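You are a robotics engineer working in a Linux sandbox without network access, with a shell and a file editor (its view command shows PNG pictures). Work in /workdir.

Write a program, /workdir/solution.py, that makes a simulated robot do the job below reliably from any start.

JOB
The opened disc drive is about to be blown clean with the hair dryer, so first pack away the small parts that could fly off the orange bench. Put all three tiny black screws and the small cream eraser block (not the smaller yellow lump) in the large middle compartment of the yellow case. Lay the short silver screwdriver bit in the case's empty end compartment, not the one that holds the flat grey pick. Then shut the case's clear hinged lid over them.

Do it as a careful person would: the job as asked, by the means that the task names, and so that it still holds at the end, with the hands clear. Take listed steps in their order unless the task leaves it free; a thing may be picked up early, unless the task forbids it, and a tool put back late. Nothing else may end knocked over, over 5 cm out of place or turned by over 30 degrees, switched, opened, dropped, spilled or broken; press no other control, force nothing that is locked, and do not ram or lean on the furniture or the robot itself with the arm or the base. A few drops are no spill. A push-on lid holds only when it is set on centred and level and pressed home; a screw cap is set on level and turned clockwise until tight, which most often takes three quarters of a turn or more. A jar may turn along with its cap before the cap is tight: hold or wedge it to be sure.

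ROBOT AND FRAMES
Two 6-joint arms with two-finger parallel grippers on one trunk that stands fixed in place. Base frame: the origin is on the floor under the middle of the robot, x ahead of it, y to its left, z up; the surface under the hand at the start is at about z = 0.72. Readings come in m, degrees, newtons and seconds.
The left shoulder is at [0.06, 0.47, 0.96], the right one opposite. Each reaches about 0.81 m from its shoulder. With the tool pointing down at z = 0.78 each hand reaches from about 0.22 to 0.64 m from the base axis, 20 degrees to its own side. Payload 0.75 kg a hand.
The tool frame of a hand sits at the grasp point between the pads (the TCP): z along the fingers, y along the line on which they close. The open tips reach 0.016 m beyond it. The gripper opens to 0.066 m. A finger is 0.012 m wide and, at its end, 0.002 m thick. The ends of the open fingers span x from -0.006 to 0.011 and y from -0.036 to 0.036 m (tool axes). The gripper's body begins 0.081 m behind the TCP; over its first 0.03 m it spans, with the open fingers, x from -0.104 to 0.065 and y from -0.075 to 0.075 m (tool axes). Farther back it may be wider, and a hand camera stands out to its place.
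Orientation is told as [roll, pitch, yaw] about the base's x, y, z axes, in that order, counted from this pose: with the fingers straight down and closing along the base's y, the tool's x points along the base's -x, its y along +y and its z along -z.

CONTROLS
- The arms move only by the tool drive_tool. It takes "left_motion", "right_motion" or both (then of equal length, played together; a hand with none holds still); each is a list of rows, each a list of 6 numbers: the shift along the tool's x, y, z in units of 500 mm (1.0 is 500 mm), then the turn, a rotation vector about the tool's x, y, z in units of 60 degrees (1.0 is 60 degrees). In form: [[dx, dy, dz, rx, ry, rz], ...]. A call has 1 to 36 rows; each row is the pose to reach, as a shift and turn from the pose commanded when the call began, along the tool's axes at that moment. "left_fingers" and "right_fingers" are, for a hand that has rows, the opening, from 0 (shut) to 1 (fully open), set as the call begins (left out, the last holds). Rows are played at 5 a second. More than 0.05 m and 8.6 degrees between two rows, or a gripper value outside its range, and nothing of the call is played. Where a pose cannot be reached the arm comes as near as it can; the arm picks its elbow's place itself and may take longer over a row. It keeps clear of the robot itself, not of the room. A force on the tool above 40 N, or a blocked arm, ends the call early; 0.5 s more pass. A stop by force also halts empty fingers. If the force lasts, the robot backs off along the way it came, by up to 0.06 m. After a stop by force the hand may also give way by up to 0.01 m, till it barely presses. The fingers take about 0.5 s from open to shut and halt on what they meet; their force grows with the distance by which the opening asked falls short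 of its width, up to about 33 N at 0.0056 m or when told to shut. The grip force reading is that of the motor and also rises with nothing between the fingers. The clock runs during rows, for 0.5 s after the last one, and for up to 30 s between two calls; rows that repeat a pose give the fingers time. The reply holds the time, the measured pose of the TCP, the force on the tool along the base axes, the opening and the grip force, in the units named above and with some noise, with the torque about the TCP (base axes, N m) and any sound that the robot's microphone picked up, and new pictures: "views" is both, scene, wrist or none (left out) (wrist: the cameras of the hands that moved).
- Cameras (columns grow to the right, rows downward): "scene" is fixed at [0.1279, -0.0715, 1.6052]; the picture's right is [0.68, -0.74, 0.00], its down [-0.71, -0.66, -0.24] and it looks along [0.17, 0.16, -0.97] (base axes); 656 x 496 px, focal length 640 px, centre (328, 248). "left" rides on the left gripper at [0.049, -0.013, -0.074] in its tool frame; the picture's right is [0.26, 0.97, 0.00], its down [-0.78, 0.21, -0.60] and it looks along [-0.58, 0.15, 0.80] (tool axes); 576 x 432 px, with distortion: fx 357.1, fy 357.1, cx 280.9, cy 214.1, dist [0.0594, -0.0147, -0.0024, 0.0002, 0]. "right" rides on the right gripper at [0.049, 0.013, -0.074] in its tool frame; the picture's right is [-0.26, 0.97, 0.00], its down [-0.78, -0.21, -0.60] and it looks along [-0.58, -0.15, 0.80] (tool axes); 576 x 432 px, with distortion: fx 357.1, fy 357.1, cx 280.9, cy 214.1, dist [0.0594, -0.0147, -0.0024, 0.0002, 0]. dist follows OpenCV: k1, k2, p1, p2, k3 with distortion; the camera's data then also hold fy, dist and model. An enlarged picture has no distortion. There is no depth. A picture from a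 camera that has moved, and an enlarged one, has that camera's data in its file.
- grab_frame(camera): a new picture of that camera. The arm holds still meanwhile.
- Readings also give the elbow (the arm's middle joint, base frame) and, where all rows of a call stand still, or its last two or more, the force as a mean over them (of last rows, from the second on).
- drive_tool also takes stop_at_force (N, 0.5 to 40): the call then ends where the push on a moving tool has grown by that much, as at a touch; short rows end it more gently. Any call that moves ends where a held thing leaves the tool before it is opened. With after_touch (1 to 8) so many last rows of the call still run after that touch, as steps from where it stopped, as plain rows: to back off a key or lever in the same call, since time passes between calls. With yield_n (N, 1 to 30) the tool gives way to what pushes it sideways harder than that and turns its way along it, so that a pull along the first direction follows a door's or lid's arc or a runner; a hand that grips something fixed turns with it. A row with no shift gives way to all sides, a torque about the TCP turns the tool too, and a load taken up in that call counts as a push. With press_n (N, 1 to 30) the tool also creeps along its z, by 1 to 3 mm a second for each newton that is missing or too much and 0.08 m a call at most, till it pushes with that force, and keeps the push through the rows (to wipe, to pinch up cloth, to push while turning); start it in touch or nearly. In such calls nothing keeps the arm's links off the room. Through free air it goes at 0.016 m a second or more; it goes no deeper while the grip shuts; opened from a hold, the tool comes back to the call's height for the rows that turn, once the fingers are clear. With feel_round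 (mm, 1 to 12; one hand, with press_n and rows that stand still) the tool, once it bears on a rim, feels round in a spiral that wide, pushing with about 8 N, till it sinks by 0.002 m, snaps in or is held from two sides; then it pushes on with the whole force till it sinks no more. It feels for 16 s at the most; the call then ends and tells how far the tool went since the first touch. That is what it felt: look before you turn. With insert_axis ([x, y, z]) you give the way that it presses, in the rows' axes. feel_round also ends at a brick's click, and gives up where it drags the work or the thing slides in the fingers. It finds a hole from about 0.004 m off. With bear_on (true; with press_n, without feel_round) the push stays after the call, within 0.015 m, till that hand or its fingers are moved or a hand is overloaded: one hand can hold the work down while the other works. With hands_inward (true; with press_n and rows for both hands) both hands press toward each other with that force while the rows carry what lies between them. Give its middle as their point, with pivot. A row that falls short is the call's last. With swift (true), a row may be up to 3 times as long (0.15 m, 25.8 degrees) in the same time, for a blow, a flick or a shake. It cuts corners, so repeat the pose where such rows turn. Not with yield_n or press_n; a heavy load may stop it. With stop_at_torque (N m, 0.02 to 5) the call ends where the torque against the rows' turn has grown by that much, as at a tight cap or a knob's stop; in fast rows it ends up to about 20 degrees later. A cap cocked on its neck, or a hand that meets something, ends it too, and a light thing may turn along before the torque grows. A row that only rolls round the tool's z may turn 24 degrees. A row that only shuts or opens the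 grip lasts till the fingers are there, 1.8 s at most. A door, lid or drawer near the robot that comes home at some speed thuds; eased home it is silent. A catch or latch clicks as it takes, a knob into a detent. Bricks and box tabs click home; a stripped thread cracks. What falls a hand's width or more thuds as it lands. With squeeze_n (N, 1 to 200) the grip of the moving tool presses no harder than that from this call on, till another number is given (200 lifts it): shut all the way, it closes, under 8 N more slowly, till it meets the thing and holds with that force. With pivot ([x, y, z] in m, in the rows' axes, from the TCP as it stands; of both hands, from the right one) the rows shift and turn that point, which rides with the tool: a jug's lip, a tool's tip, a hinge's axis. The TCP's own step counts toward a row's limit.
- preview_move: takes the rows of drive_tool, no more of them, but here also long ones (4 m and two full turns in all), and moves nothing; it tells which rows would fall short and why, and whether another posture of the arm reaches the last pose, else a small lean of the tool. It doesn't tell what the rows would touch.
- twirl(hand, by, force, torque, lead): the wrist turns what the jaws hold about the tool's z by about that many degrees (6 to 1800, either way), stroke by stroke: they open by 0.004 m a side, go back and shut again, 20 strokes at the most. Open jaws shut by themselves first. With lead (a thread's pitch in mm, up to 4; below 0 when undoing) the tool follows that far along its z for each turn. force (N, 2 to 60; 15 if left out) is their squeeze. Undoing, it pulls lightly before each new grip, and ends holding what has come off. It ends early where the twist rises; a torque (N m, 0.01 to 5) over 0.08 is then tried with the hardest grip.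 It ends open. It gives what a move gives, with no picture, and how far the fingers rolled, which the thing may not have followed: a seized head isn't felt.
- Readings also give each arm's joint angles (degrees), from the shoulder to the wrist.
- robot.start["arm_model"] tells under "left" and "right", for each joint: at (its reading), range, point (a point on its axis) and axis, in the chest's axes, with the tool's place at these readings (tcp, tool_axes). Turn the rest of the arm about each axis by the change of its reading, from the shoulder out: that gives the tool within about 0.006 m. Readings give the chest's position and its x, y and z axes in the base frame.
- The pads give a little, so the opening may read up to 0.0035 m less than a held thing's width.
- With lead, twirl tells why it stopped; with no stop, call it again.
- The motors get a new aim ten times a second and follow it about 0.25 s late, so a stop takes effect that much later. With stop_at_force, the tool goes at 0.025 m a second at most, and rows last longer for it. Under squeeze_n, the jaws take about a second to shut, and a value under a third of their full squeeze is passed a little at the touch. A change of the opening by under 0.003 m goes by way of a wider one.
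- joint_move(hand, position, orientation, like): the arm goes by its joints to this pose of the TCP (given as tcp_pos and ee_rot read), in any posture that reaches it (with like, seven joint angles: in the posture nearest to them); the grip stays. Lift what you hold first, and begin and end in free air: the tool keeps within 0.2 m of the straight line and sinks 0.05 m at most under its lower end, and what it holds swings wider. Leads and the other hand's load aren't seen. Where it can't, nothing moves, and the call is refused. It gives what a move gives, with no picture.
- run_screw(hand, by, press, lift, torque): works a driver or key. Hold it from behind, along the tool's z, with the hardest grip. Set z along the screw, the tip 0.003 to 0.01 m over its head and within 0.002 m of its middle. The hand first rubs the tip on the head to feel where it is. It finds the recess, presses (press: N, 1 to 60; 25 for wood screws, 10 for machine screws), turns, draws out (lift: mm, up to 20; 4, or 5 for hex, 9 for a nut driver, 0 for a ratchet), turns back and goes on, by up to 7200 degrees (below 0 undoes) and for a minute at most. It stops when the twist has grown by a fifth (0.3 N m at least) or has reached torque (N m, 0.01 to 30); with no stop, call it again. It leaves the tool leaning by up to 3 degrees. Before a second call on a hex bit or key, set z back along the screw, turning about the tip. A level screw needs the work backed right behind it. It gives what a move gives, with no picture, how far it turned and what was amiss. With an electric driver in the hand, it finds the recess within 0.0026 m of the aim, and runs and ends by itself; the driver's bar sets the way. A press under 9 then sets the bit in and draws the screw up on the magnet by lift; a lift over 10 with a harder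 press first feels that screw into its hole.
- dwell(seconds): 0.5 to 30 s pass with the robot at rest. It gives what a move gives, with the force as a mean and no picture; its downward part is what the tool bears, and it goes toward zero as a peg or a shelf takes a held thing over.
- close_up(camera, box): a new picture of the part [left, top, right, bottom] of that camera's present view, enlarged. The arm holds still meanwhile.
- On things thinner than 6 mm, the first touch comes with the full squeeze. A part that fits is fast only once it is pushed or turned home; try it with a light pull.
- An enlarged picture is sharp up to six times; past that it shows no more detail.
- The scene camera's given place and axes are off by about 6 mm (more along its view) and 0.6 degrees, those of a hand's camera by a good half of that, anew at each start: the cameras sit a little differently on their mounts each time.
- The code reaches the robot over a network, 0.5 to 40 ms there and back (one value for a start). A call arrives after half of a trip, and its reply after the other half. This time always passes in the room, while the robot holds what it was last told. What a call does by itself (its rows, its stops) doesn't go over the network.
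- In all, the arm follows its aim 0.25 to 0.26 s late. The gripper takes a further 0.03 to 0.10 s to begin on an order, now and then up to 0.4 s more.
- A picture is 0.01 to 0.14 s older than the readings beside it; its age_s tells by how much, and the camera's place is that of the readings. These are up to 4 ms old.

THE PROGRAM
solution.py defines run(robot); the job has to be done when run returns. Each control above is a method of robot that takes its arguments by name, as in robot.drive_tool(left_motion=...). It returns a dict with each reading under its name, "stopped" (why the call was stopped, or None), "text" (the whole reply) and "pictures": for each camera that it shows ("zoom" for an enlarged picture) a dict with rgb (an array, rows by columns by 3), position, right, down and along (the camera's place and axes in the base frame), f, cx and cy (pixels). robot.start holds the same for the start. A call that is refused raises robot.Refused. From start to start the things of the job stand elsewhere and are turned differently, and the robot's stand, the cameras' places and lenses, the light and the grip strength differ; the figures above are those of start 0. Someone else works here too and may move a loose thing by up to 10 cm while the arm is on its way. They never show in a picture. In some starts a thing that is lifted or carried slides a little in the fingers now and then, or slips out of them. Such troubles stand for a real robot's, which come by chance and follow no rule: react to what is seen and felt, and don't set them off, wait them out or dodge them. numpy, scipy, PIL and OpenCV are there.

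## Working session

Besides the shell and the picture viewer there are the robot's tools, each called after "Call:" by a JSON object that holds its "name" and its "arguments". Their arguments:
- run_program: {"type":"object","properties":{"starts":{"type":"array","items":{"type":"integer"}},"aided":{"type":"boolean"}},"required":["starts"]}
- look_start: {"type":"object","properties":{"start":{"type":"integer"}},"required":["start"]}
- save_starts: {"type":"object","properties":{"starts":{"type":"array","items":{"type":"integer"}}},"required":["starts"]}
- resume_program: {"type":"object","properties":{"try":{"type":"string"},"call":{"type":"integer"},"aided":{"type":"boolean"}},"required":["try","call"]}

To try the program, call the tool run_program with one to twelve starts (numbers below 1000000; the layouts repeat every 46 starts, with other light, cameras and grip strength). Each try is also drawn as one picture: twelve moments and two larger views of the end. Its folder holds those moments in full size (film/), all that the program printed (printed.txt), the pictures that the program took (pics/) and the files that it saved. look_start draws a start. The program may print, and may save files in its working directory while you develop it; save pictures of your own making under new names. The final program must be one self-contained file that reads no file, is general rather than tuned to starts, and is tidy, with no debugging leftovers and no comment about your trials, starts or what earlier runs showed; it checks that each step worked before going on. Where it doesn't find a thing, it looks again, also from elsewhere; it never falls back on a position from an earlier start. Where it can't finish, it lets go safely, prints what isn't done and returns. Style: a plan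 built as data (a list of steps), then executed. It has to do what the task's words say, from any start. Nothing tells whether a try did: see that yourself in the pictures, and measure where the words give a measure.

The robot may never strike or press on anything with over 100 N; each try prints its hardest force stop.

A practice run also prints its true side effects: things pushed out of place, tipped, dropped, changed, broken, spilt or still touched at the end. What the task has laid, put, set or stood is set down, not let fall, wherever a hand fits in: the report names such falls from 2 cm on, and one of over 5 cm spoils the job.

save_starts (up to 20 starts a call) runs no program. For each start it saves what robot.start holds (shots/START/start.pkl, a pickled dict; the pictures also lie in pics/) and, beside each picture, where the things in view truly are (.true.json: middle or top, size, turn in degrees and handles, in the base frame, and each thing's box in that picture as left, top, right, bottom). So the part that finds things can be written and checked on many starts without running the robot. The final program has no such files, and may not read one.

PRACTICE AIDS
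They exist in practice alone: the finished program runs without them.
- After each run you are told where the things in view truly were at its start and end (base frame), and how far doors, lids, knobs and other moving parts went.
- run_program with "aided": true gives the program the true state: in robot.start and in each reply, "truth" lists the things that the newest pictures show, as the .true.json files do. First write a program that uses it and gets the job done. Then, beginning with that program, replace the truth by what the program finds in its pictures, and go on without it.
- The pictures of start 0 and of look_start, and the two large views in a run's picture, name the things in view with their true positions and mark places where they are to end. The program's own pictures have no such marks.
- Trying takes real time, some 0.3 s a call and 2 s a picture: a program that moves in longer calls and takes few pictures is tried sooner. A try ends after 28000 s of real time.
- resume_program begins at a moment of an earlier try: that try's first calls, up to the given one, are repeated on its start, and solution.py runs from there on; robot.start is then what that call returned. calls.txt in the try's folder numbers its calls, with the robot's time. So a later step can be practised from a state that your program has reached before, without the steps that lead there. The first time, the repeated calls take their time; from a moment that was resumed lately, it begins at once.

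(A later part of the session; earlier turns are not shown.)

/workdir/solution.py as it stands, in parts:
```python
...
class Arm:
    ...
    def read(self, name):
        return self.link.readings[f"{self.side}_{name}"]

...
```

```bash
cd /workdir && cat parts/60_grips.py
```

```text
# ---------------------------------------------------------------- choosing poses and routes

TRAVEL_HEIGHT = 135 * MM
CARRY_HEIGHT = 32 * MM
HOVER = 40 * MM
GRASP_ROOM = 11 * MM
RELEASE_ROOM = 3.5 * MM
# A standing screw is taken by its shank, just over its flat head: met higher up it tips over, and pinched at the
# head's rim it shoots off.
SHANK_HOLD = 2.1 * MM


@dataclass(eq=False)
class Grip:
    """A way to hold a part: the angle from its length to the fingers' width, and the hand's lean.

    The surface is how much higher than expected the fingers have felt the bench.
    """
    arm: Arm
    part: Part
    across: float
    pitch: float
    roll: float
    surface: float = 0.0

    @property
    def width(self):
        crosswise = self.part.kind is ERASER and abs(np.cos(np.ravel(self.across)[0])) < 0.7
        return self.part.kind.length if crosswise else self.part.kind.width

    @property
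    def rotation(self):
        return hand_rotation(self.part.yaw + self.across, self.pitch, self.roll)

    @property
    def least_height(self):
        return resting_height(self.rotation, self.width + GRASP_ROOM)

    @property
    def height(self):
        """How far over the part's underside the fingers take it."""
        return np.maximum(self.least_height + MM, SHANK_HOLD) if self.part.upright else self.least_height

    @property
    def centre(self):
        """Where the fingers aim; a lying screw is so low that it has to be nearer to their lower corner."""
        edge = self.rotation[..., 0]
        lying = self.part.kind is SCREW and not self.part.upright
        return self.part.centre + lying * edge * [1, 1, 0] * np.clip(7 * edge[..., 2:], -2.8, 2.8) * MM

    def touching(self):
        """The pose in which the open fingers stand on the bench on both sides of the part."""
        return pose_round(self.centre, self.rotation, self.least_height)

    def holding(self):
        return pose_round(self.centre, self.rotation, self.height + self.surface)


def hand_rotation(yaw, pitch, roll):
    return turn(2, yaw) @ turn(0, roll) @ turn(1, pitch) @ DOWN


def leanings(yaws):
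    """Yaw, pitch and roll of all hand orientations to try, and how awkward each is."""
    yaw, pitch, roll = (values.ravel() for values in
                        np.meshgrid(yaws, np.arange(-50, 41, 5) * DEG, np.arange(-20, 21, 5) * DEG))
    return yaw, pitch, roll, ((pitch - 3 * DEG) / (22 * DEG)) ** 2 + (roll / (9 * DEG)) ** 2


def backed_off(frames, distance):
    return shifted(frames, -frames[..., :3, 2] * np.asarray(distance)[..., None])


def raised(frames, height, along_tool=False):
    """The poses with the fingertips at least at that height over the bench."""
    rise = np.maximum(BENCH_Z + height - tip_of(frames)[..., 2], 0)
    return backed_off(frames, rise / -frames[..., 2, 2]) if along_tool else shifted(frames, UP * rise[..., None])


def bite_offset(rotation):
    """Where along the fingers' ends a part is taken: toward their lower corner."""
    return -5 * MM * rotation[..., 2, 0]


def resting_height(rotation, gap):
    """How far that place lies over the lowest corner of the fingers."""
    return ((5.5 * MM - np.abs(bite_offset(rotation))) * np.abs(rotation[..., 2, 0])
            + (gap / 2 + MM) * np.abs(rotation[..., 2, 1]))


def pose_round(centre, rotation, height):
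    """Poses with the fingers round a part, at a height over its underside."""
    bite = centre + np.multiply.outer(height - PART_HEIGHT / 2, UP)
    return pose_for_tip(bite - rotation[..., 0] * bite_offset(rotation)[..., None], rotation)


def pose_costs(arm, room, stations, gap, costs, wanted):
    """Costs of pose sequences with tight reach and tight room added; infinite where they fail or come too dear."""
    slack = arm.slack(stations).min(axis=0)
    elbow, spin = arm.joints_for(stations[0])[:, [2, 5]].T
    costs = costs + (45 * DEG / (elbow - 10 * DEG)) ** 2 + (spin / (160 * DEG)) ** 4
    costs = np.where(slack > 0, costs + 2 * np.maximum(1 - slack / (7 * DEG), 0) ** 2, np.inf)
    total = np.full(len(costs), np.inf)
    for batch in np.array_split(np.argsort(costs), len(costs) // 60 + 1):
        if not costs[batch[0]] < total.min() + 1:
            break
        free = room.clearance(stations[:, batch], gap).min(axis=0)
        tightness = 4 * np.maximum(1 - free / wanted, 0) ** 2 + 20 * (free < 0)
        total[batch] = np.where(free > -wanted / 2, costs[batch] + tightness, np.inf)
    return total


def plan_releases(grip, room, spot):
    """Poses that lay a held part on a spot of the case's floor, best first, and their costs."""
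    kind = grip.part.kind
    turns = np.arange(0, 360, 15 if kind is SCREW else 180) * DEG
    yaw, pitch, roll, costs = leanings(yaw_of(spot) + grip.across + turns)
    tilt = np.hypot(pitch - grip.pitch, roll - grip.roll)
    costs = costs + (tilt / ((40 if kind is SCREW else 15) * DEG)) ** 2
    drops = np.arange(2, 14, 1.5)[:, None] * MM
    frames = pose_round(spot[:3, 3], hand_rotation(yaw, pitch, roll), grip.height + drops).reshape(-1, 4, 4)
    costs = np.where(drops > np.sin(tilt) * kind.length / 2 + MM, costs + drops / (3 * MM), np.inf).ravel()
    stations = np.array([frames, raised(frames, CARRY_HEIGHT), raised(frames, TRAVEL_HEIGHT)])
    costs = pose_costs(grip.arm, room, stations, grip.width + RELEASE_ROOM, costs, 2 * MM)
    order = np.argsort(costs)[:np.isfinite(costs).sum()]
    return frames[order], costs[order]


def plan_grip(arms, room, part, spot, tried):
    """The best grip with which one arm can both take the part and lay it on the spot."""
    options = []
    for arm, first in itertools.product(arms, (0, np.pi / 2) if part.kind is ERASER else (0,)):
        *angles, costs = leanings(first + np.arange(0, 360, 15 if part.kind is SCREW else 180) * DEG)
        grips = Grip(arm, part, *angles)
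        frames = grips.touching()
        # Leaning toward its camera, the hand sees the part at a flat angle.
        costs = costs + (np.minimum(grips.pitch + 10 * DEG, 0) / (14 * DEG)) ** 2
        if part.kind is SCREW:
            costs = costs + (grips.least_height / MM) ** 2
            if not part.upright:
                costs = 2 * costs + 8 * np.sin(grips.across) ** 2
        for frame in tried:
            costs = costs + 3 * (frames[:, :3, 0] @ frame[:3, 0] > 0.7)
        stations = np.array([frames, backed_off(frames, 0.4 * HOVER), raised(frames, TRAVEL_HEIGHT, True)])
        costs = pose_costs(arm, room, stations, grips.width + GRASP_ROOM, costs, 5 * MM)
        costs += first / 3 + 4 * norm(part.centre - arm.shoulder)
        for k in np.argsort(costs)[:1 if part.kind is SCREW else 8]:
            if np.isfinite(costs[k]):
                grip = Grip(arm, part, *(angle[k] for angle in angles))
                options += [(costs[k] + cost, grip) for cost in plan_releases(grip, room, spot)[1][:1]]
    if not options:
        raise Trouble(f"no arm can take the {part.kind.name} where it lies")
    return min(options, key=lambda option: option[0])[1]


def behind_lid(case, angle, rotations, distance):
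    """Poses of the shut hand at a distance from the back of the lid, with the fingertips near its free edge."""
    lid, contact = lid_frame(case, angle), np.array([0, 62 * MM, 2 * MM + distance])
    points = (hand_points(0) - TIP) @ np.swapaxes(lid[:3, :3].T @ rotations, -1, -2)
    over_lid = (points[..., 1] + contact[1] < LID_BLOCK[1, 1]) & (np.abs(points[..., 0]) < LID_BLOCK[1, 0])
    overlap = np.where(over_lid, -points[..., 2], 0).max(axis=-1)
    return pose_for_tip(carry(lid, contact) + overlap[:, None] * lid[:3, 2], rotations)


def plan_lid_push(arms, room):
    """The arm that swings the lid shut most easily, and its poses from behind the lid down to the rim."""
    yaw, pitch, roll, costs = leanings(yaw_of(room.case) + np.arange(0, 360, 15) * DEG)
    rotations = hand_rotation(yaw, pitch, roll)
    arcs = np.array([behind_lid(room.case, room.lid_angle, rotations, 16 * MM)]
                    + [behind_lid(room.case, angle, rotations, 0) for angle in np.linspace(room.lid_angle, 0, 12)])
    approach, pressed = np.array([arcs[0], raised(arcs[0], TRAVEL_HEIGHT)]), shifted(arcs[-1:], -UP * 15 * MM)
    costs = np.array([pose_costs(arm, room, approach, 0, np.where(
        arm.slack(np.vstack([arcs, pressed])).min(axis=0) > DEG, costs, np.inf), 6 * MM) for arm in arms])
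    if not np.isfinite(costs.min()):
        raise Trouble("no arm can get behind the lid")
    side, best = np.unravel_index(costs.argmin(), costs.shape)
    return arms[side], arcs[:, best]


def choose_route(arm, room, routes, gap):
    """The first of the routes with ample room, or else the roomiest one; None if all are blocked."""
    best_spare, best = -np.inf, None
    for route in routes:
        if arm.slack(np.array(route)).min() < -3 * DEG:
            continue
        frames = arm.path(route, 8 * MM)
        if arm.slack(frames).min() < -3 * DEG:
            continue
        tips = tip_of(frames)
        from_start = norm(tips - arm.tip())
        free = room.clearance(frames, gap)
        spare = (free - np.minimum(np.minimum(from_start, norm(tips - tips[-1])) / 4, 9 * MM)).min()
        if spare >= 0:
            return route
        if spare > best_spare and (free[from_start > 20 * MM] > -MM).all():
            best_spare, best = spare, route
    return best


def leaned_into_reach(arm, frame):
    """The pose, with the fingers pointing as far outward as the arm needs to get their tips there."""
    tip = tip_of(frame)
    axis = unit(np.cross(tip - arm.shoulder, UP))
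    leans = Rotation.from_rotvec(np.arange(0, 31, 3)[:, None] * DEG * axis).as_matrix()
    frames = pose_for_tip(tip, leans @ frame[:3, :3])
    return frames[np.argmax(arm.slack(frames) > 2 * DEG)]


def high_routes(arm, goal):
    """Ways for an empty hand over everything on the bench: straight ones, then ones that follow the joints."""
    firsts, lasts = ([raised(frame, TRAVEL_HEIGHT, along) for along in (False, True)] for frame in (arm.tool(), goal))
    firsts.append(leaned_into_reach(arm, firsts[0]))
    for straight, first, last in itertools.product((True, False), firsts, lasts):
        between = np.linspace(arm.joints_for(first), arm.joints_for(last), 2 if straight else 4)[1:-1]
        yield [first, *raised(arm.tool_at(between), TRAVEL_HEIGHT), last, goal]


def low_routes(arm, case, goal):
    """Ways close over the bench and round the lid, so that a part that slips cannot fall far.

    Those that come in straight from the case's front go first, as they cross no other compartment.
    """
    detours = [[]]
    for x, front, back in itertools.product((-160, -110, 100), (55, 10), (-120, -180)):
        corners = [(0, back), (x, back), (x, front)]
        detours += [corners[k:] for k in range(3) if corners[k:] not in detours]
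    first, last = arm.joints(), arm.joints_for(goal)
    for entry in ([(carry(invert(case), tip_of(goal))[0] / MM, 55)], []):
        lines = [np.array([arm.tip(), *(carry(case, [x * MM, y * MM, CARRY_HEIGHT]) for x, y in detour + entry),
                           tip_of(goal)]) for detour in detours]
        for line in sorted(lines, key=lambda points: norm(np.diff(points, axis=0)).sum()):
            covered = np.cumsum(norm(np.diff(line[:-1], axis=0)))[:, None]
            turned = arm.tool_at(first + covered / covered[-1:] * (last - first))
            yield [leaned_into_reach(arm, frame) for frame in pose_for_tip(line[1:-1], turned[:, :3, :3])] + [goal]


def viewpoints(arm, target):
    """Poses from which the hand camera sees a point between the open fingers, and the ways toward the camera."""
    yaw, pitch, roll, _ = leanings(np.arange(0, 360, 15) * DEG)
    rotations = hand_rotation(yaw, pitch, roll)
    toward = -rotations @ arm.mount[:3, 2]
    to_tip = rotations @ (TIP - arm.mount[:3, 3])
    distance = (BENCH_Z + TRAVEL_HEIGHT - target[2] - to_tip[:, 2]) / np.maximum(toward[:, 2], 0.1)
    frames = pose_for_tip(target + toward * distance[:, None] + to_tip, rotations)
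    usable = ((toward[:, 2] > 0.68) & (arm.slack(frames) > 14 * DEG) & (np.hypot(pitch, roll) < 33 * DEG)
              & (tip_of(frames)[:, 0] > TRUNK_BLOCK[1, 0] + 60 * MM)
              & (np.abs(backed_off(frames, HAND_LENGTH)[:, 1, 3]) < 0.38))
    return frames[usable], toward[usable]


def spread_out(features, first, count):
    """Indices of rows that lie far from each other."""
    chosen = [first]
    while len(chosen) < count:
        chosen.append(int(np.min([norm(features - features[k]) for k in chosen], axis=0).argmax()))
    return chosen
```

```bash
cd /workdir && cat parts/70_job.py
```

```text
# ---------------------------------------------------------------- the job

WORK_MIDDLE, WORK_HALF = (0.45, 0.0), (0.27, 0.46)
SEARCH_RADIUS = 0.4
MOST_MISSES = 3


class Job:
    def __init__(self, robot):
        self.link = Link(robot)
        self.arms = {side: Arm(self.link, side) for side in ("left", "right")}
        self.scene_fix = None
        self.room = None
        self.parts = []
        self.missed = []
        self.tried = []
        self.taken, self.laid = Counter(), Counter()

    # ---- moving about

    def travel(self, arm, goal, gap, tolerance=6 * MM):
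        """Take the empty hand to a pose; the fingers are set once they are well above the bench."""
        routes = list(high_routes(arm, goal))
        route = choose_route(arm, self.room, routes, min(gap, arm.gap)) if self.room else routes[0]
        if route is None:
            raise Trouble(f"the {arm.side} hand has no free way")
        if norm(tip_of(route[0]) - arm.tip()) > 12 * MM:
            arm.move(route[:1], 20 * MM, 12 * MM)
        if norm(tip_of(route[-2]) - tip_of(goal)) > MM:
            arm.move(route[1:-1], gap=gap)
            arm.move([goal], 20 * MM, tolerance)
        else:
            arm.move(route[1:-1], tolerance=tolerance, gap=gap)

    def park(self, but=None):
        for arm in self.arms.values():
            home = pose([0.28, 0.4 * np.sign(arm.shoulder[1]), 0.98], DOWN)
            if arm is not but and norm(arm.tip() - tip_of(home)) > 40 * MM:
                self.travel(arm, home, FULL_GAP, 20 * MM)

    def carry_over(self, arm, goals, width):
        """Carry a held part to above the first of the poses to which a way is free; returns that pose."""
        for goal in goals:
            route = choose_route(arm, self.room, low_routes(arm, self.room.case, raised(goal, CARRY_HEIGHT)), width)
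            if route:
                for station in route:
                    arm.move([station], 20 * MM, 5 * MM)
                return goal
        raise Trouble(f"the {arm.side} hand has no free way with its load")

    # ---- looking

    def scene_view(self, box=None):
        picture = self.link.picture("scene", box)
        return View(picture, (np.eye(4) if self.scene_fix is None else self.scene_fix) @ camera_of(picture))

    def locate_case(self, whole):
        """The case and a close view of it; the first time, the camera's place is corrected to make it lie level."""
        guess = spot_case(whole)
        if guess is None:
            raise Trouble("the yellow case is not in view")
        close = self.scene_view(zoom_box(whole, square_round(guess[:3, 3], 85 * MM)))
        first = self.scene_fix is None
        spread = np.r_[20 * MM, 20 * MM, np.array([20 * MM, 0.6 * DEG, 0.6 * DEG]) * (1 if first else 0.01), 5 * DEG]
        fits = [fit_case(close, guess @ pose(rotation=turn(2, angle)), spread, 10 * MM, np.arange(-4, 5, 2) * DEG)
                for angle in (0, np.pi)]
        found, pieces = max(fits, key=lambda fit: inside_match(close, fit[0]))
        if len(pieces) < 40:
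            raise Trouble("the rim of the case does not show")
        case = on_bench(found[:2, 3], yaw_of(found))
        if first:
            self.scene_fix = case @ invert(found)
            whole.camera, close.camera = self.scene_fix @ whole.camera, self.scene_fix @ close.camera
        return case, close

    def bench_views(self, whole, case):
        """Enlarged views that cover the bench round the case."""
        size = np.array(whole.rgb.shape[1::-1])
        count = int(whole.pixel_size(case[:3, 3]) / (0.65 * MM)) + 1
        points = carry(on_bench(WORK_MIDDLE), plane_grid(*WORK_HALF, 20 * MM, 0)).reshape(-1, 3)
        tiles = np.unique(whole.project(points[norm(points - case[:3, 3]) < SEARCH_RADIUS]) * count // size, axis=0)
        boxes = [np.r_[np.maximum(tile * size / count - 4, 0), np.minimum((tile + 1) * size / count + 4, size)]
                 for tile in tiles if 0 <= tile.min() and tile.max() < count]
        return [self.scene_view([int(edge) for edge in box]) for box in boxes]

    def survey(self):
        """Map the bench with both arms out of the way."""
        self.park()
        whole = self.scene_view()
        case, close = self.locate_case(whole)
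        lid_view = self.scene_view(zoom_box(whole, lid_corners(case, *np.arange(0, 181, 30) * DEG)))
        patch = Patch(self.bench_views(whole, case), on_bench(WORK_MIDDLE), *WORK_HALF, 0.5 * MM)
        self.room = Room(case, measure_lid(lid_view, case), patch, whole)
        self.parts = parts_beside(patch, whole, case, self.room.lid_angle) + parts_inside(close, case)

    def shoot_case(self, arm, posture):
        """A shot of the case from the viewpoint that comes nearest to a posture of the arm."""
        case = self.room.case
        frames, _ = viewpoints(arm, case[:3, 3])
        frame = frames[norm(arm.joints_for(frames) - posture).argmin()] if len(frames) else arm.tool_at(posture)
        self.travel(arm, frame, FULL_GAP, 15 * MM)
        view, joints = arm.look(square_round(case[:3, 3], 85 * MM))
        found, pieces = fit_case(view, case, np.r_[[30 * MM] * 3, [6 * DEG] * 3], 55 * MM,
                                 np.arange(-14, 15, 2) * DEG, np.arange(0.91, 1.1, 0.03))
        if len(pieces) <= 25:
            raise Trouble("the rim of the case does not show")
        return Shot(view, joints, trace_rim(view, found, MM))

    def calibrate(self, side):
        """Find the errors of an arm's readings from six views of the case's rim; three more are in reserve."""
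        arm, case, shots = self.arms[side], self.room.case, []
        self.park(but=arm)
        arm.errors = np.zeros_like(arm.errors)
        postures = arm.joints_for(viewpoints(arm, case[:3, 3])[0])
        if len(postures) < 9:
            raise Trouble(f"the {side} camera cannot get near the case")
        postures = postures[spread_out(postures * [2, 2, 1, 2, 2, 1], int(np.abs(postures[:, 5]).argmin()), 9)]
        for posture in [*sorted(postures[:6], key=lambda joints: -joints[5]), *postures[6:]]:
            with suppress(Trouble):
                shots.append(self.shoot_case(arm, posture))
                fit_errors(arm, case, shots, 2.0)
            if len(shots) == 6:
                break
        if len(shots) < 5 or refine_errors(arm, case, shots) < 5:
            raise Trouble(f"the {side} camera's views of the case do not agree")
        self.park()
        if norm(self.locate_case(self.scene_view())[0][:3, 3] - case[:3, 3]) > 3 * MM:
            raise Trouble("the case has moved meanwhile")

    def look_from_hand(self, arm, frame, target):
        """Add what a hand camera sees round a point to the known parts."""
        self.park(but=arm)
        self.travel(arm, frame, FULL_GAP, 15 * MM)
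        view, _ = arm.look(square_round(target, 90 * MM))
        patch = Patch([view], on_bench(target), 0.12, 0.12, 0.3 * MM)
        found = parts_beside(patch, view, self.room.case, self.room.lid_angle)
        if norm(target - self.room.case[:3, 3]) < MM:
            found += parts_inside(view, self.room.case)
        self.parts += [part for part in found if not any(map(part.matches, self.parts))]

    def lookouts(self, target, count):
        """Arms and poses for looks at a point, the first from straight above."""
        options = [(arm, frame, toward) for arm in self.arms.values() for frame, toward in zip(*viewpoints(arm, target))
                   if toward[2] > 0.8]
        ways = np.array([toward for _, _, toward in options])
        for k in spread_out(ways, int(ways[:, 2].argmax()), count) if options else ():
            yield *options[k][:2], target

    def search(self, enough, widely):
        """Look into the case with the hands, and then over the bench round it, until enough has been seen."""
        middle = self.room.case[:3, 3]
        targets = carry(on_bench(WORK_MIDDLE), plane_grid(0.15, 0.3, 0.15, 0)).reshape(-1, 3) if widely else ()
        targets = sorted((target for target in targets if not self.room.is_built_up(target)),
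                         key=lambda target: norm(target - middle))
        for lookout in itertools.chain(self.lookouts(middle, 3), *(self.lookouts(target, 1) for target in targets)):
            if enough():
                return
            with suppress(Trouble):
                self.look_from_hand(*lookout)

    def find_again(self, arm, part):
        """The part as the hand camera sees it from close by."""
        half = part.kind.length / 2 + 25 * MM
        view, _ = arm.look(square_round(part.centre, half))
        patch = Patch([view], on_bench(part.centre), half + 10 * MM, half + 10 * MM, 0.2 * MM, part.in_case)
        for other in sorted(patch.parts(), key=lambda other: norm(other.centre - part.centre)):
            if other.kind is part.kind and norm(other.centre - part.centre) < (5 * MM if part.in_case else 14 * MM):
                if part.kind is SCREW:
                    other, likeness = fit_screw(view, replace(other, yaw=part.yaw))
                else:
                    likeness = np.cos(4 * wrap(other.yaw - part.yaw, np.pi)) * (np.cos(other.yaw - part.yaw) ** 2 > 0.5)
                if likeness > 0.65:
                    return replace(other, yaw=part.yaw + wrap(other.yaw - part.yaw, np.pi))
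        raise Trouble(f"the {part.kind.name} is not where it was seen")

    def sight_case(self, arm):
        """The case as the hand camera sees it from close by."""
        view, _ = arm.look(carry(self.room.case, CASE_CORNERS))
        inside = Patch([view], shifted(self.room.case, UP * (RIM - PART_HEIGHT / 2)), 62 * MM, 34 * MM, MM)
        bench_showing = np.sum((inside.morph(inside.tint, cv2.MORPH_OPEN, 6 * MM) > 0.26) & inside.clear)
        view.clear[:] = 1
        spread = np.r_[2 * MM, 2 * MM, 0.5 * MM, 0.2 * DEG, 0.2 * DEG, 1.5 * DEG]
        found, pieces = refine_case(view, self.room.case, spread, trace_rim(view, self.room.case, 4 * MM))
        if len(pieces) < 8 or bench_showing > 250:
            raise Trouble("the case is not where it was seen")
        return found

    # ---- handling a part

    def approach(self, part, spot):
        """Bring an open hand over a part; the grip is chosen anew if it lies otherwise than it seemed from afar."""
        self.room.take_out(part)
        for _ in range(3):
            grip = plan_grip(self.arms.values(), self.room, part, spot, self.tried)
            self.tried.append(grip.touching())
            self.park(but=grip.arm)
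            self.travel(grip.arm, backed_off(grip.touching(), HOVER), grip.width + GRASP_ROOM, 3.5 * MM)
            part = self.find_again(grip.arm, part)
            if part.upright == grip.part.upright and abs(part.yaw - grip.part.yaw) < 15 * DEG:
                return replace(grip, part=part)
            self.tried.pop()
        raise Trouble(f"the views of the {part.kind.name} do not agree")

    def straddle(self, grip):
        """Feel with the open fingers for the surface on both sides of the part."""
        arm, touching = grip.arm, grip.touching()
        arm.move([backed_off(touching, 13 * MM)], 6 * MM, 2.5 * MM)
        arm.move([shifted(touching, UP * 4.5 * MM)], 3 * MM, np.array([1.5, 1.5, 2.5]) * MM)
        arm.feel_down(touching, 6 * MM, 2.5 * MM)
        grip.surface = arm.tip()[2] - tip_of(touching)[2]
        if grip.surface > 6.5 * MM:
            raise Trouble(f"the fingers do not get down beside the {grip.part.kind.name}")

    def check_hold(self, grip):
        if not grip.arm.holds_something() or not -4.5 * MM < grip.arm.read("finger_gap") - grip.width < 3 * MM:
            raise Trouble(f"the {grip.part.kind.name} is not properly in the fingers")

    def lift(self, grip):
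        arm, part = grip.arm, grip.part
        if part.upright:
            arm.nip(grip.holding())
        elif part.kind is SCREW:
            arm.clasp(LEAST_GAP, ANY_SQUEEZE)
        else:
            arm.clasp(0, HALF_SQUEEZE)
        self.taken[part.kind] += 1
        arm.move([raised(grip.holding(), CARRY_HEIGHT, True)], 6 * MM, 5 * MM)
        self.check_hold(grip)

    def lay(self, grip, spot):
        arm = grip.arm
        release = self.carry_over(arm, plan_releases(grip, self.room, spot)[0][:12], grip.width)
        release = self.sight_case(arm) @ invert(self.room.case) @ shifted(release, UP * max(grip.surface, 0))
        arm.move([raised(release, RIM + 5 * MM + grip.height)], 5 * MM, np.array([1.2, 1.2, 2.5]) * MM)
        self.check_hold(grip)
        arm.glide([release], 3 * MM)
        tip, goal = arm.tip(), tip_of(release)
        if norm((tip - goal)[:2]) > 6 * MM or tip[2] > max(goal[2], BENCH_Z + RIM) + 3 * MM:
            raise Trouble(f"the {grip.part.kind.name} does not go into its compartment")
        arm.let_go()
        self.laid[grip.part.kind] += 1
        arm.glide([raised(release, CARRY_HEIGHT)], 4 * MM)

    def put_back(self, grip):
        """Set down what the fingers hold, if possible where it came from."""
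        arm, grasp = grip.arm, grip.holding()
        with suppress(Trouble):
            if norm(arm.tip() - tip_of(grasp)) > 50 * MM:
                arm.move([raised(arm.tool(), CARRY_HEIGHT)], 6 * MM)
                self.carry_over(arm, [raised(grasp, CARRY_HEIGHT, True)], arm.read("finger_gap"))
            arm.move([backed_off(grasp, 8 * MM)], 6 * MM)
        with suppress(Trouble):
            arm.feel_down(arm.tool(), arm.tip()[2] - BENCH_Z)

    def transfer(self, part, spot):
        try:
            grip = self.approach(part, spot)
        except Trouble:
            self.missed.append(part)
            raise
        self.straddle(grip)
        try:
            self.lift(grip)
            self.lay(grip, spot)
        except Trouble:
            if grip.arm.holds_something():
                self.put_back(grip)
            grip.arm.let_go()
            raise

    # ---- the steps

    def loose(self, kind):
        """Parts that are still to be packed, the surest first, without those that the hands keep missing."""
        misses = {part: sum(map(part.matches, self.missed)) for part in self.parts}
        parts = [part for part in self.parts if part.kind is kind and not part.packed and misses[part] < MOST_MISSES]
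        return sorted(parts, key=lambda part: part.doubt + 0.3 * misses[part])

    def packed(self, kind):
        return [part for part in self.parts if part.kind is kind and part.packed]

    def free_spot(self, kind):
        """The pose of the first spot that is well clear of the packed parts, or else of the clearest one."""
        spots = [self.room.case @ pose([x * MM, y * MM, FLOOR + PART_HEIGHT / 2], turn(2, angle * DEG))
                 for x, y, angle in kind.spots]
        outline = np.outer([-0.5, 0.5], [kind.length, kind.width, PART_HEIGHT])
        others = np.reshape([part.centre for part in self.parts if part.packed], (-1, 3))
        return max(spots, key=lambda spot: block_distance(carry(invert(spot), others), outline).min(initial=8 * MM))

    def show_in_case(self, kind, number):
        return min(len(self.packed(kind)), self.taken[kind]) >= number

    def are_gone(self, kind, number):
        return len(self.loose(kind)) <= kind.count - number

    def are_packed(self, kind, number):
        """A part that has been laid in the case may be hidden by a rib or a wall; it counts if it is nowhere else."""
        return self.show_in_case(kind, number) or (self.laid[kind] >= number and self.are_gone(kind, number))

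    def dismiss_look_alikes(self, kind):
        """With all parts of a kind in the case, whatever else looks like one is something different."""
        if self.show_in_case(kind, kind.count):
            self.missed += MOST_MISSES * self.loose(kind)

    def pack(self, kind, number):
        self.dismiss_look_alikes(kind)
        self.search(lambda: self.loose(kind) or self.show_in_case(kind, number), widely=True)
        if self.loose(kind) and not (self.show_in_case(kind, number) and self.are_gone(kind, number)):
            self.transfer(self.loose(kind)[0], self.free_spot(kind))
            self.survey()
            self.search(lambda: self.show_in_case(kind, number), widely=False)
        if not self.are_packed(kind, number):
            raise Trouble(f"the {kind.name} is not in its compartment")
        self.tried, self.laid[kind] = [], max(self.laid[kind], number)
        self.dismiss_look_alikes(kind)

    def check_contents(self, kind):
        self.search(lambda: self.show_in_case(kind, kind.count), widely=True)
        if not self.are_packed(kind, kind.count):
            self.pack(kind, kind.count)

    def shut_lid(self):
        arm, arc = plan_lid_push(list(self.arms.values()), self.room)
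        self.park(but=arm)
        self.travel(arm, arc[0], 0, 3 * MM)
        clicks, self.room.lid_angle = self.link.clicks, 0.0
        arm.glide(arc[1:], 5 * MM)
        for firmness in (4 * MM, 10 * MM):
            if self.link.clicks == clicks:
                arm.feel_down(arc[-1], 15 * MM, firmness)
        caught = self.link.clicks > clicks or arm.tip()[2] < tip_of(arc[-1])[2] + 4 * MM
        arm.glide([raised(arc[-1], 45 * MM)], 5 * MM)
        self.survey()
        if not caught or self.room.lid_angle > 12 * DEG:
            raise Trouble("the lid has not caught")


@dataclass(frozen=True)
class Step:
    what: str
    action: Callable
    arguments: tuple = ()
    tries: int = 3


PLAN = [
    Step("map the bench", Job.survey),
    Step("calibrate the left arm", Job.calibrate, ("left",)),
    Step("calibrate the right arm", Job.calibrate, ("right",)),
    Step("put the first screw in the middle compartment", Job.pack, (SCREW, 1), tries=15),
    Step("put the second screw in the middle compartment", Job.pack, (SCREW, 2), tries=15),
    Step("put the third screw in the middle compartment", Job.pack, (SCREW, 3), tries=15),
    Step("put the eraser in the middle compartment", Job.pack, (ERASER, 1), tries=10),
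    Step("lay the bit in the empty end compartment", Job.pack, (BIT, 1), tries=10),
    Step("check that the screws are still in the case", Job.check_contents, (SCREW,), tries=15),
    Step("check that the eraser is still in the case", Job.check_contents, (ERASER,), tries=8),
    Step("check that the bit is still in the case", Job.check_contents, (BIT,), tries=8),
    Step("shut the lid", Job.shut_lid),
    Step("take the hands clear", Job.park),
]


def carry_out(job, step):
    """Whether the step worked; after each failure the arms withdraw and the bench is mapped anew."""
    for _ in range(step.tries):
        try:
            step.action(job, *step.arguments)
            return True
        except Trouble as trouble:
            print(f"Could not {step.what} at this attempt: {trouble}.")
        with suppress(Trouble):
            job.survey()
    return False


def run(robot):
    job = Job(robot)
    for number, step in enumerate(PLAN):
        if not carry_out(job, step):
            print("Not done: " + "; ".join(left.what for left in PLAN[number:]) + ".")
            return
    print("The screws, the eraser and the bit are packed and the lid is shut.")
```

```bash
cd /workdir && cat > dev/unused.py <<'EOF'
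import ast,re,collections
src=open('solution.py').read(); t=ast.parse(src)
defs=set(); uses=collections.Counter()
for n in ast.walk(t):
    if isinstance(n,(ast.FunctionDef,ast.ClassDef)): defs.add(n.name)
    elif isinstance(n,ast.Name):
        if isinstance(n.ctx,ast.Store): defs.add(n.id)
        else: uses[n.id]+=1
    elif isinstance(n,ast.Attribute):
        if isinstance(n.ctx,ast.Store): defs.add(n.attr)
        else: uses[n.attr]+=1
    elif isinstance(n,(ast.Import,ast.ImportFrom)):
        for a in n.names: defs.add(a.asname or a.name)
print('unused:',sorted(d for d in defs if not uses[d]))
for f in ast.walk(t):
    if isinstance(f,ast.FunctionDef):
        loads={n.id for n in ast.walk(f) if isinstance(n,ast.Name) and isinstance(n.ctx,ast.Load)}
        stores={n.id for n in ast.walk(f) if isinstance(n,ast.Name) and isinstance(n.ctx,ast.Store)}|{a.arg for a in f.args.args}
        u=stores-loads-{'_','self'}
        if u: print(f.name,u)
print('long lines:',[i+1 for i,l in enumerate(src.splitlines()) if len(l)>120])
print(re.findall(r'.*(?:open\(|pickle|truth|imwrite|print\().*',src))
EOF
python dev/unused.py; diff -r parts dev/parts_062 && echo same
```

```text
unused: ['_', '__init__', 'run']
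long lines: []
['            print(f"Could not {step.what} at this attempt: {trouble}.")', '            print("Not done: " + "; ".join(left.what for left in PLAN[number:]) + ".")', '    print("The screws, the eraser and the bit are packed and the lid is shut.")']
same
```

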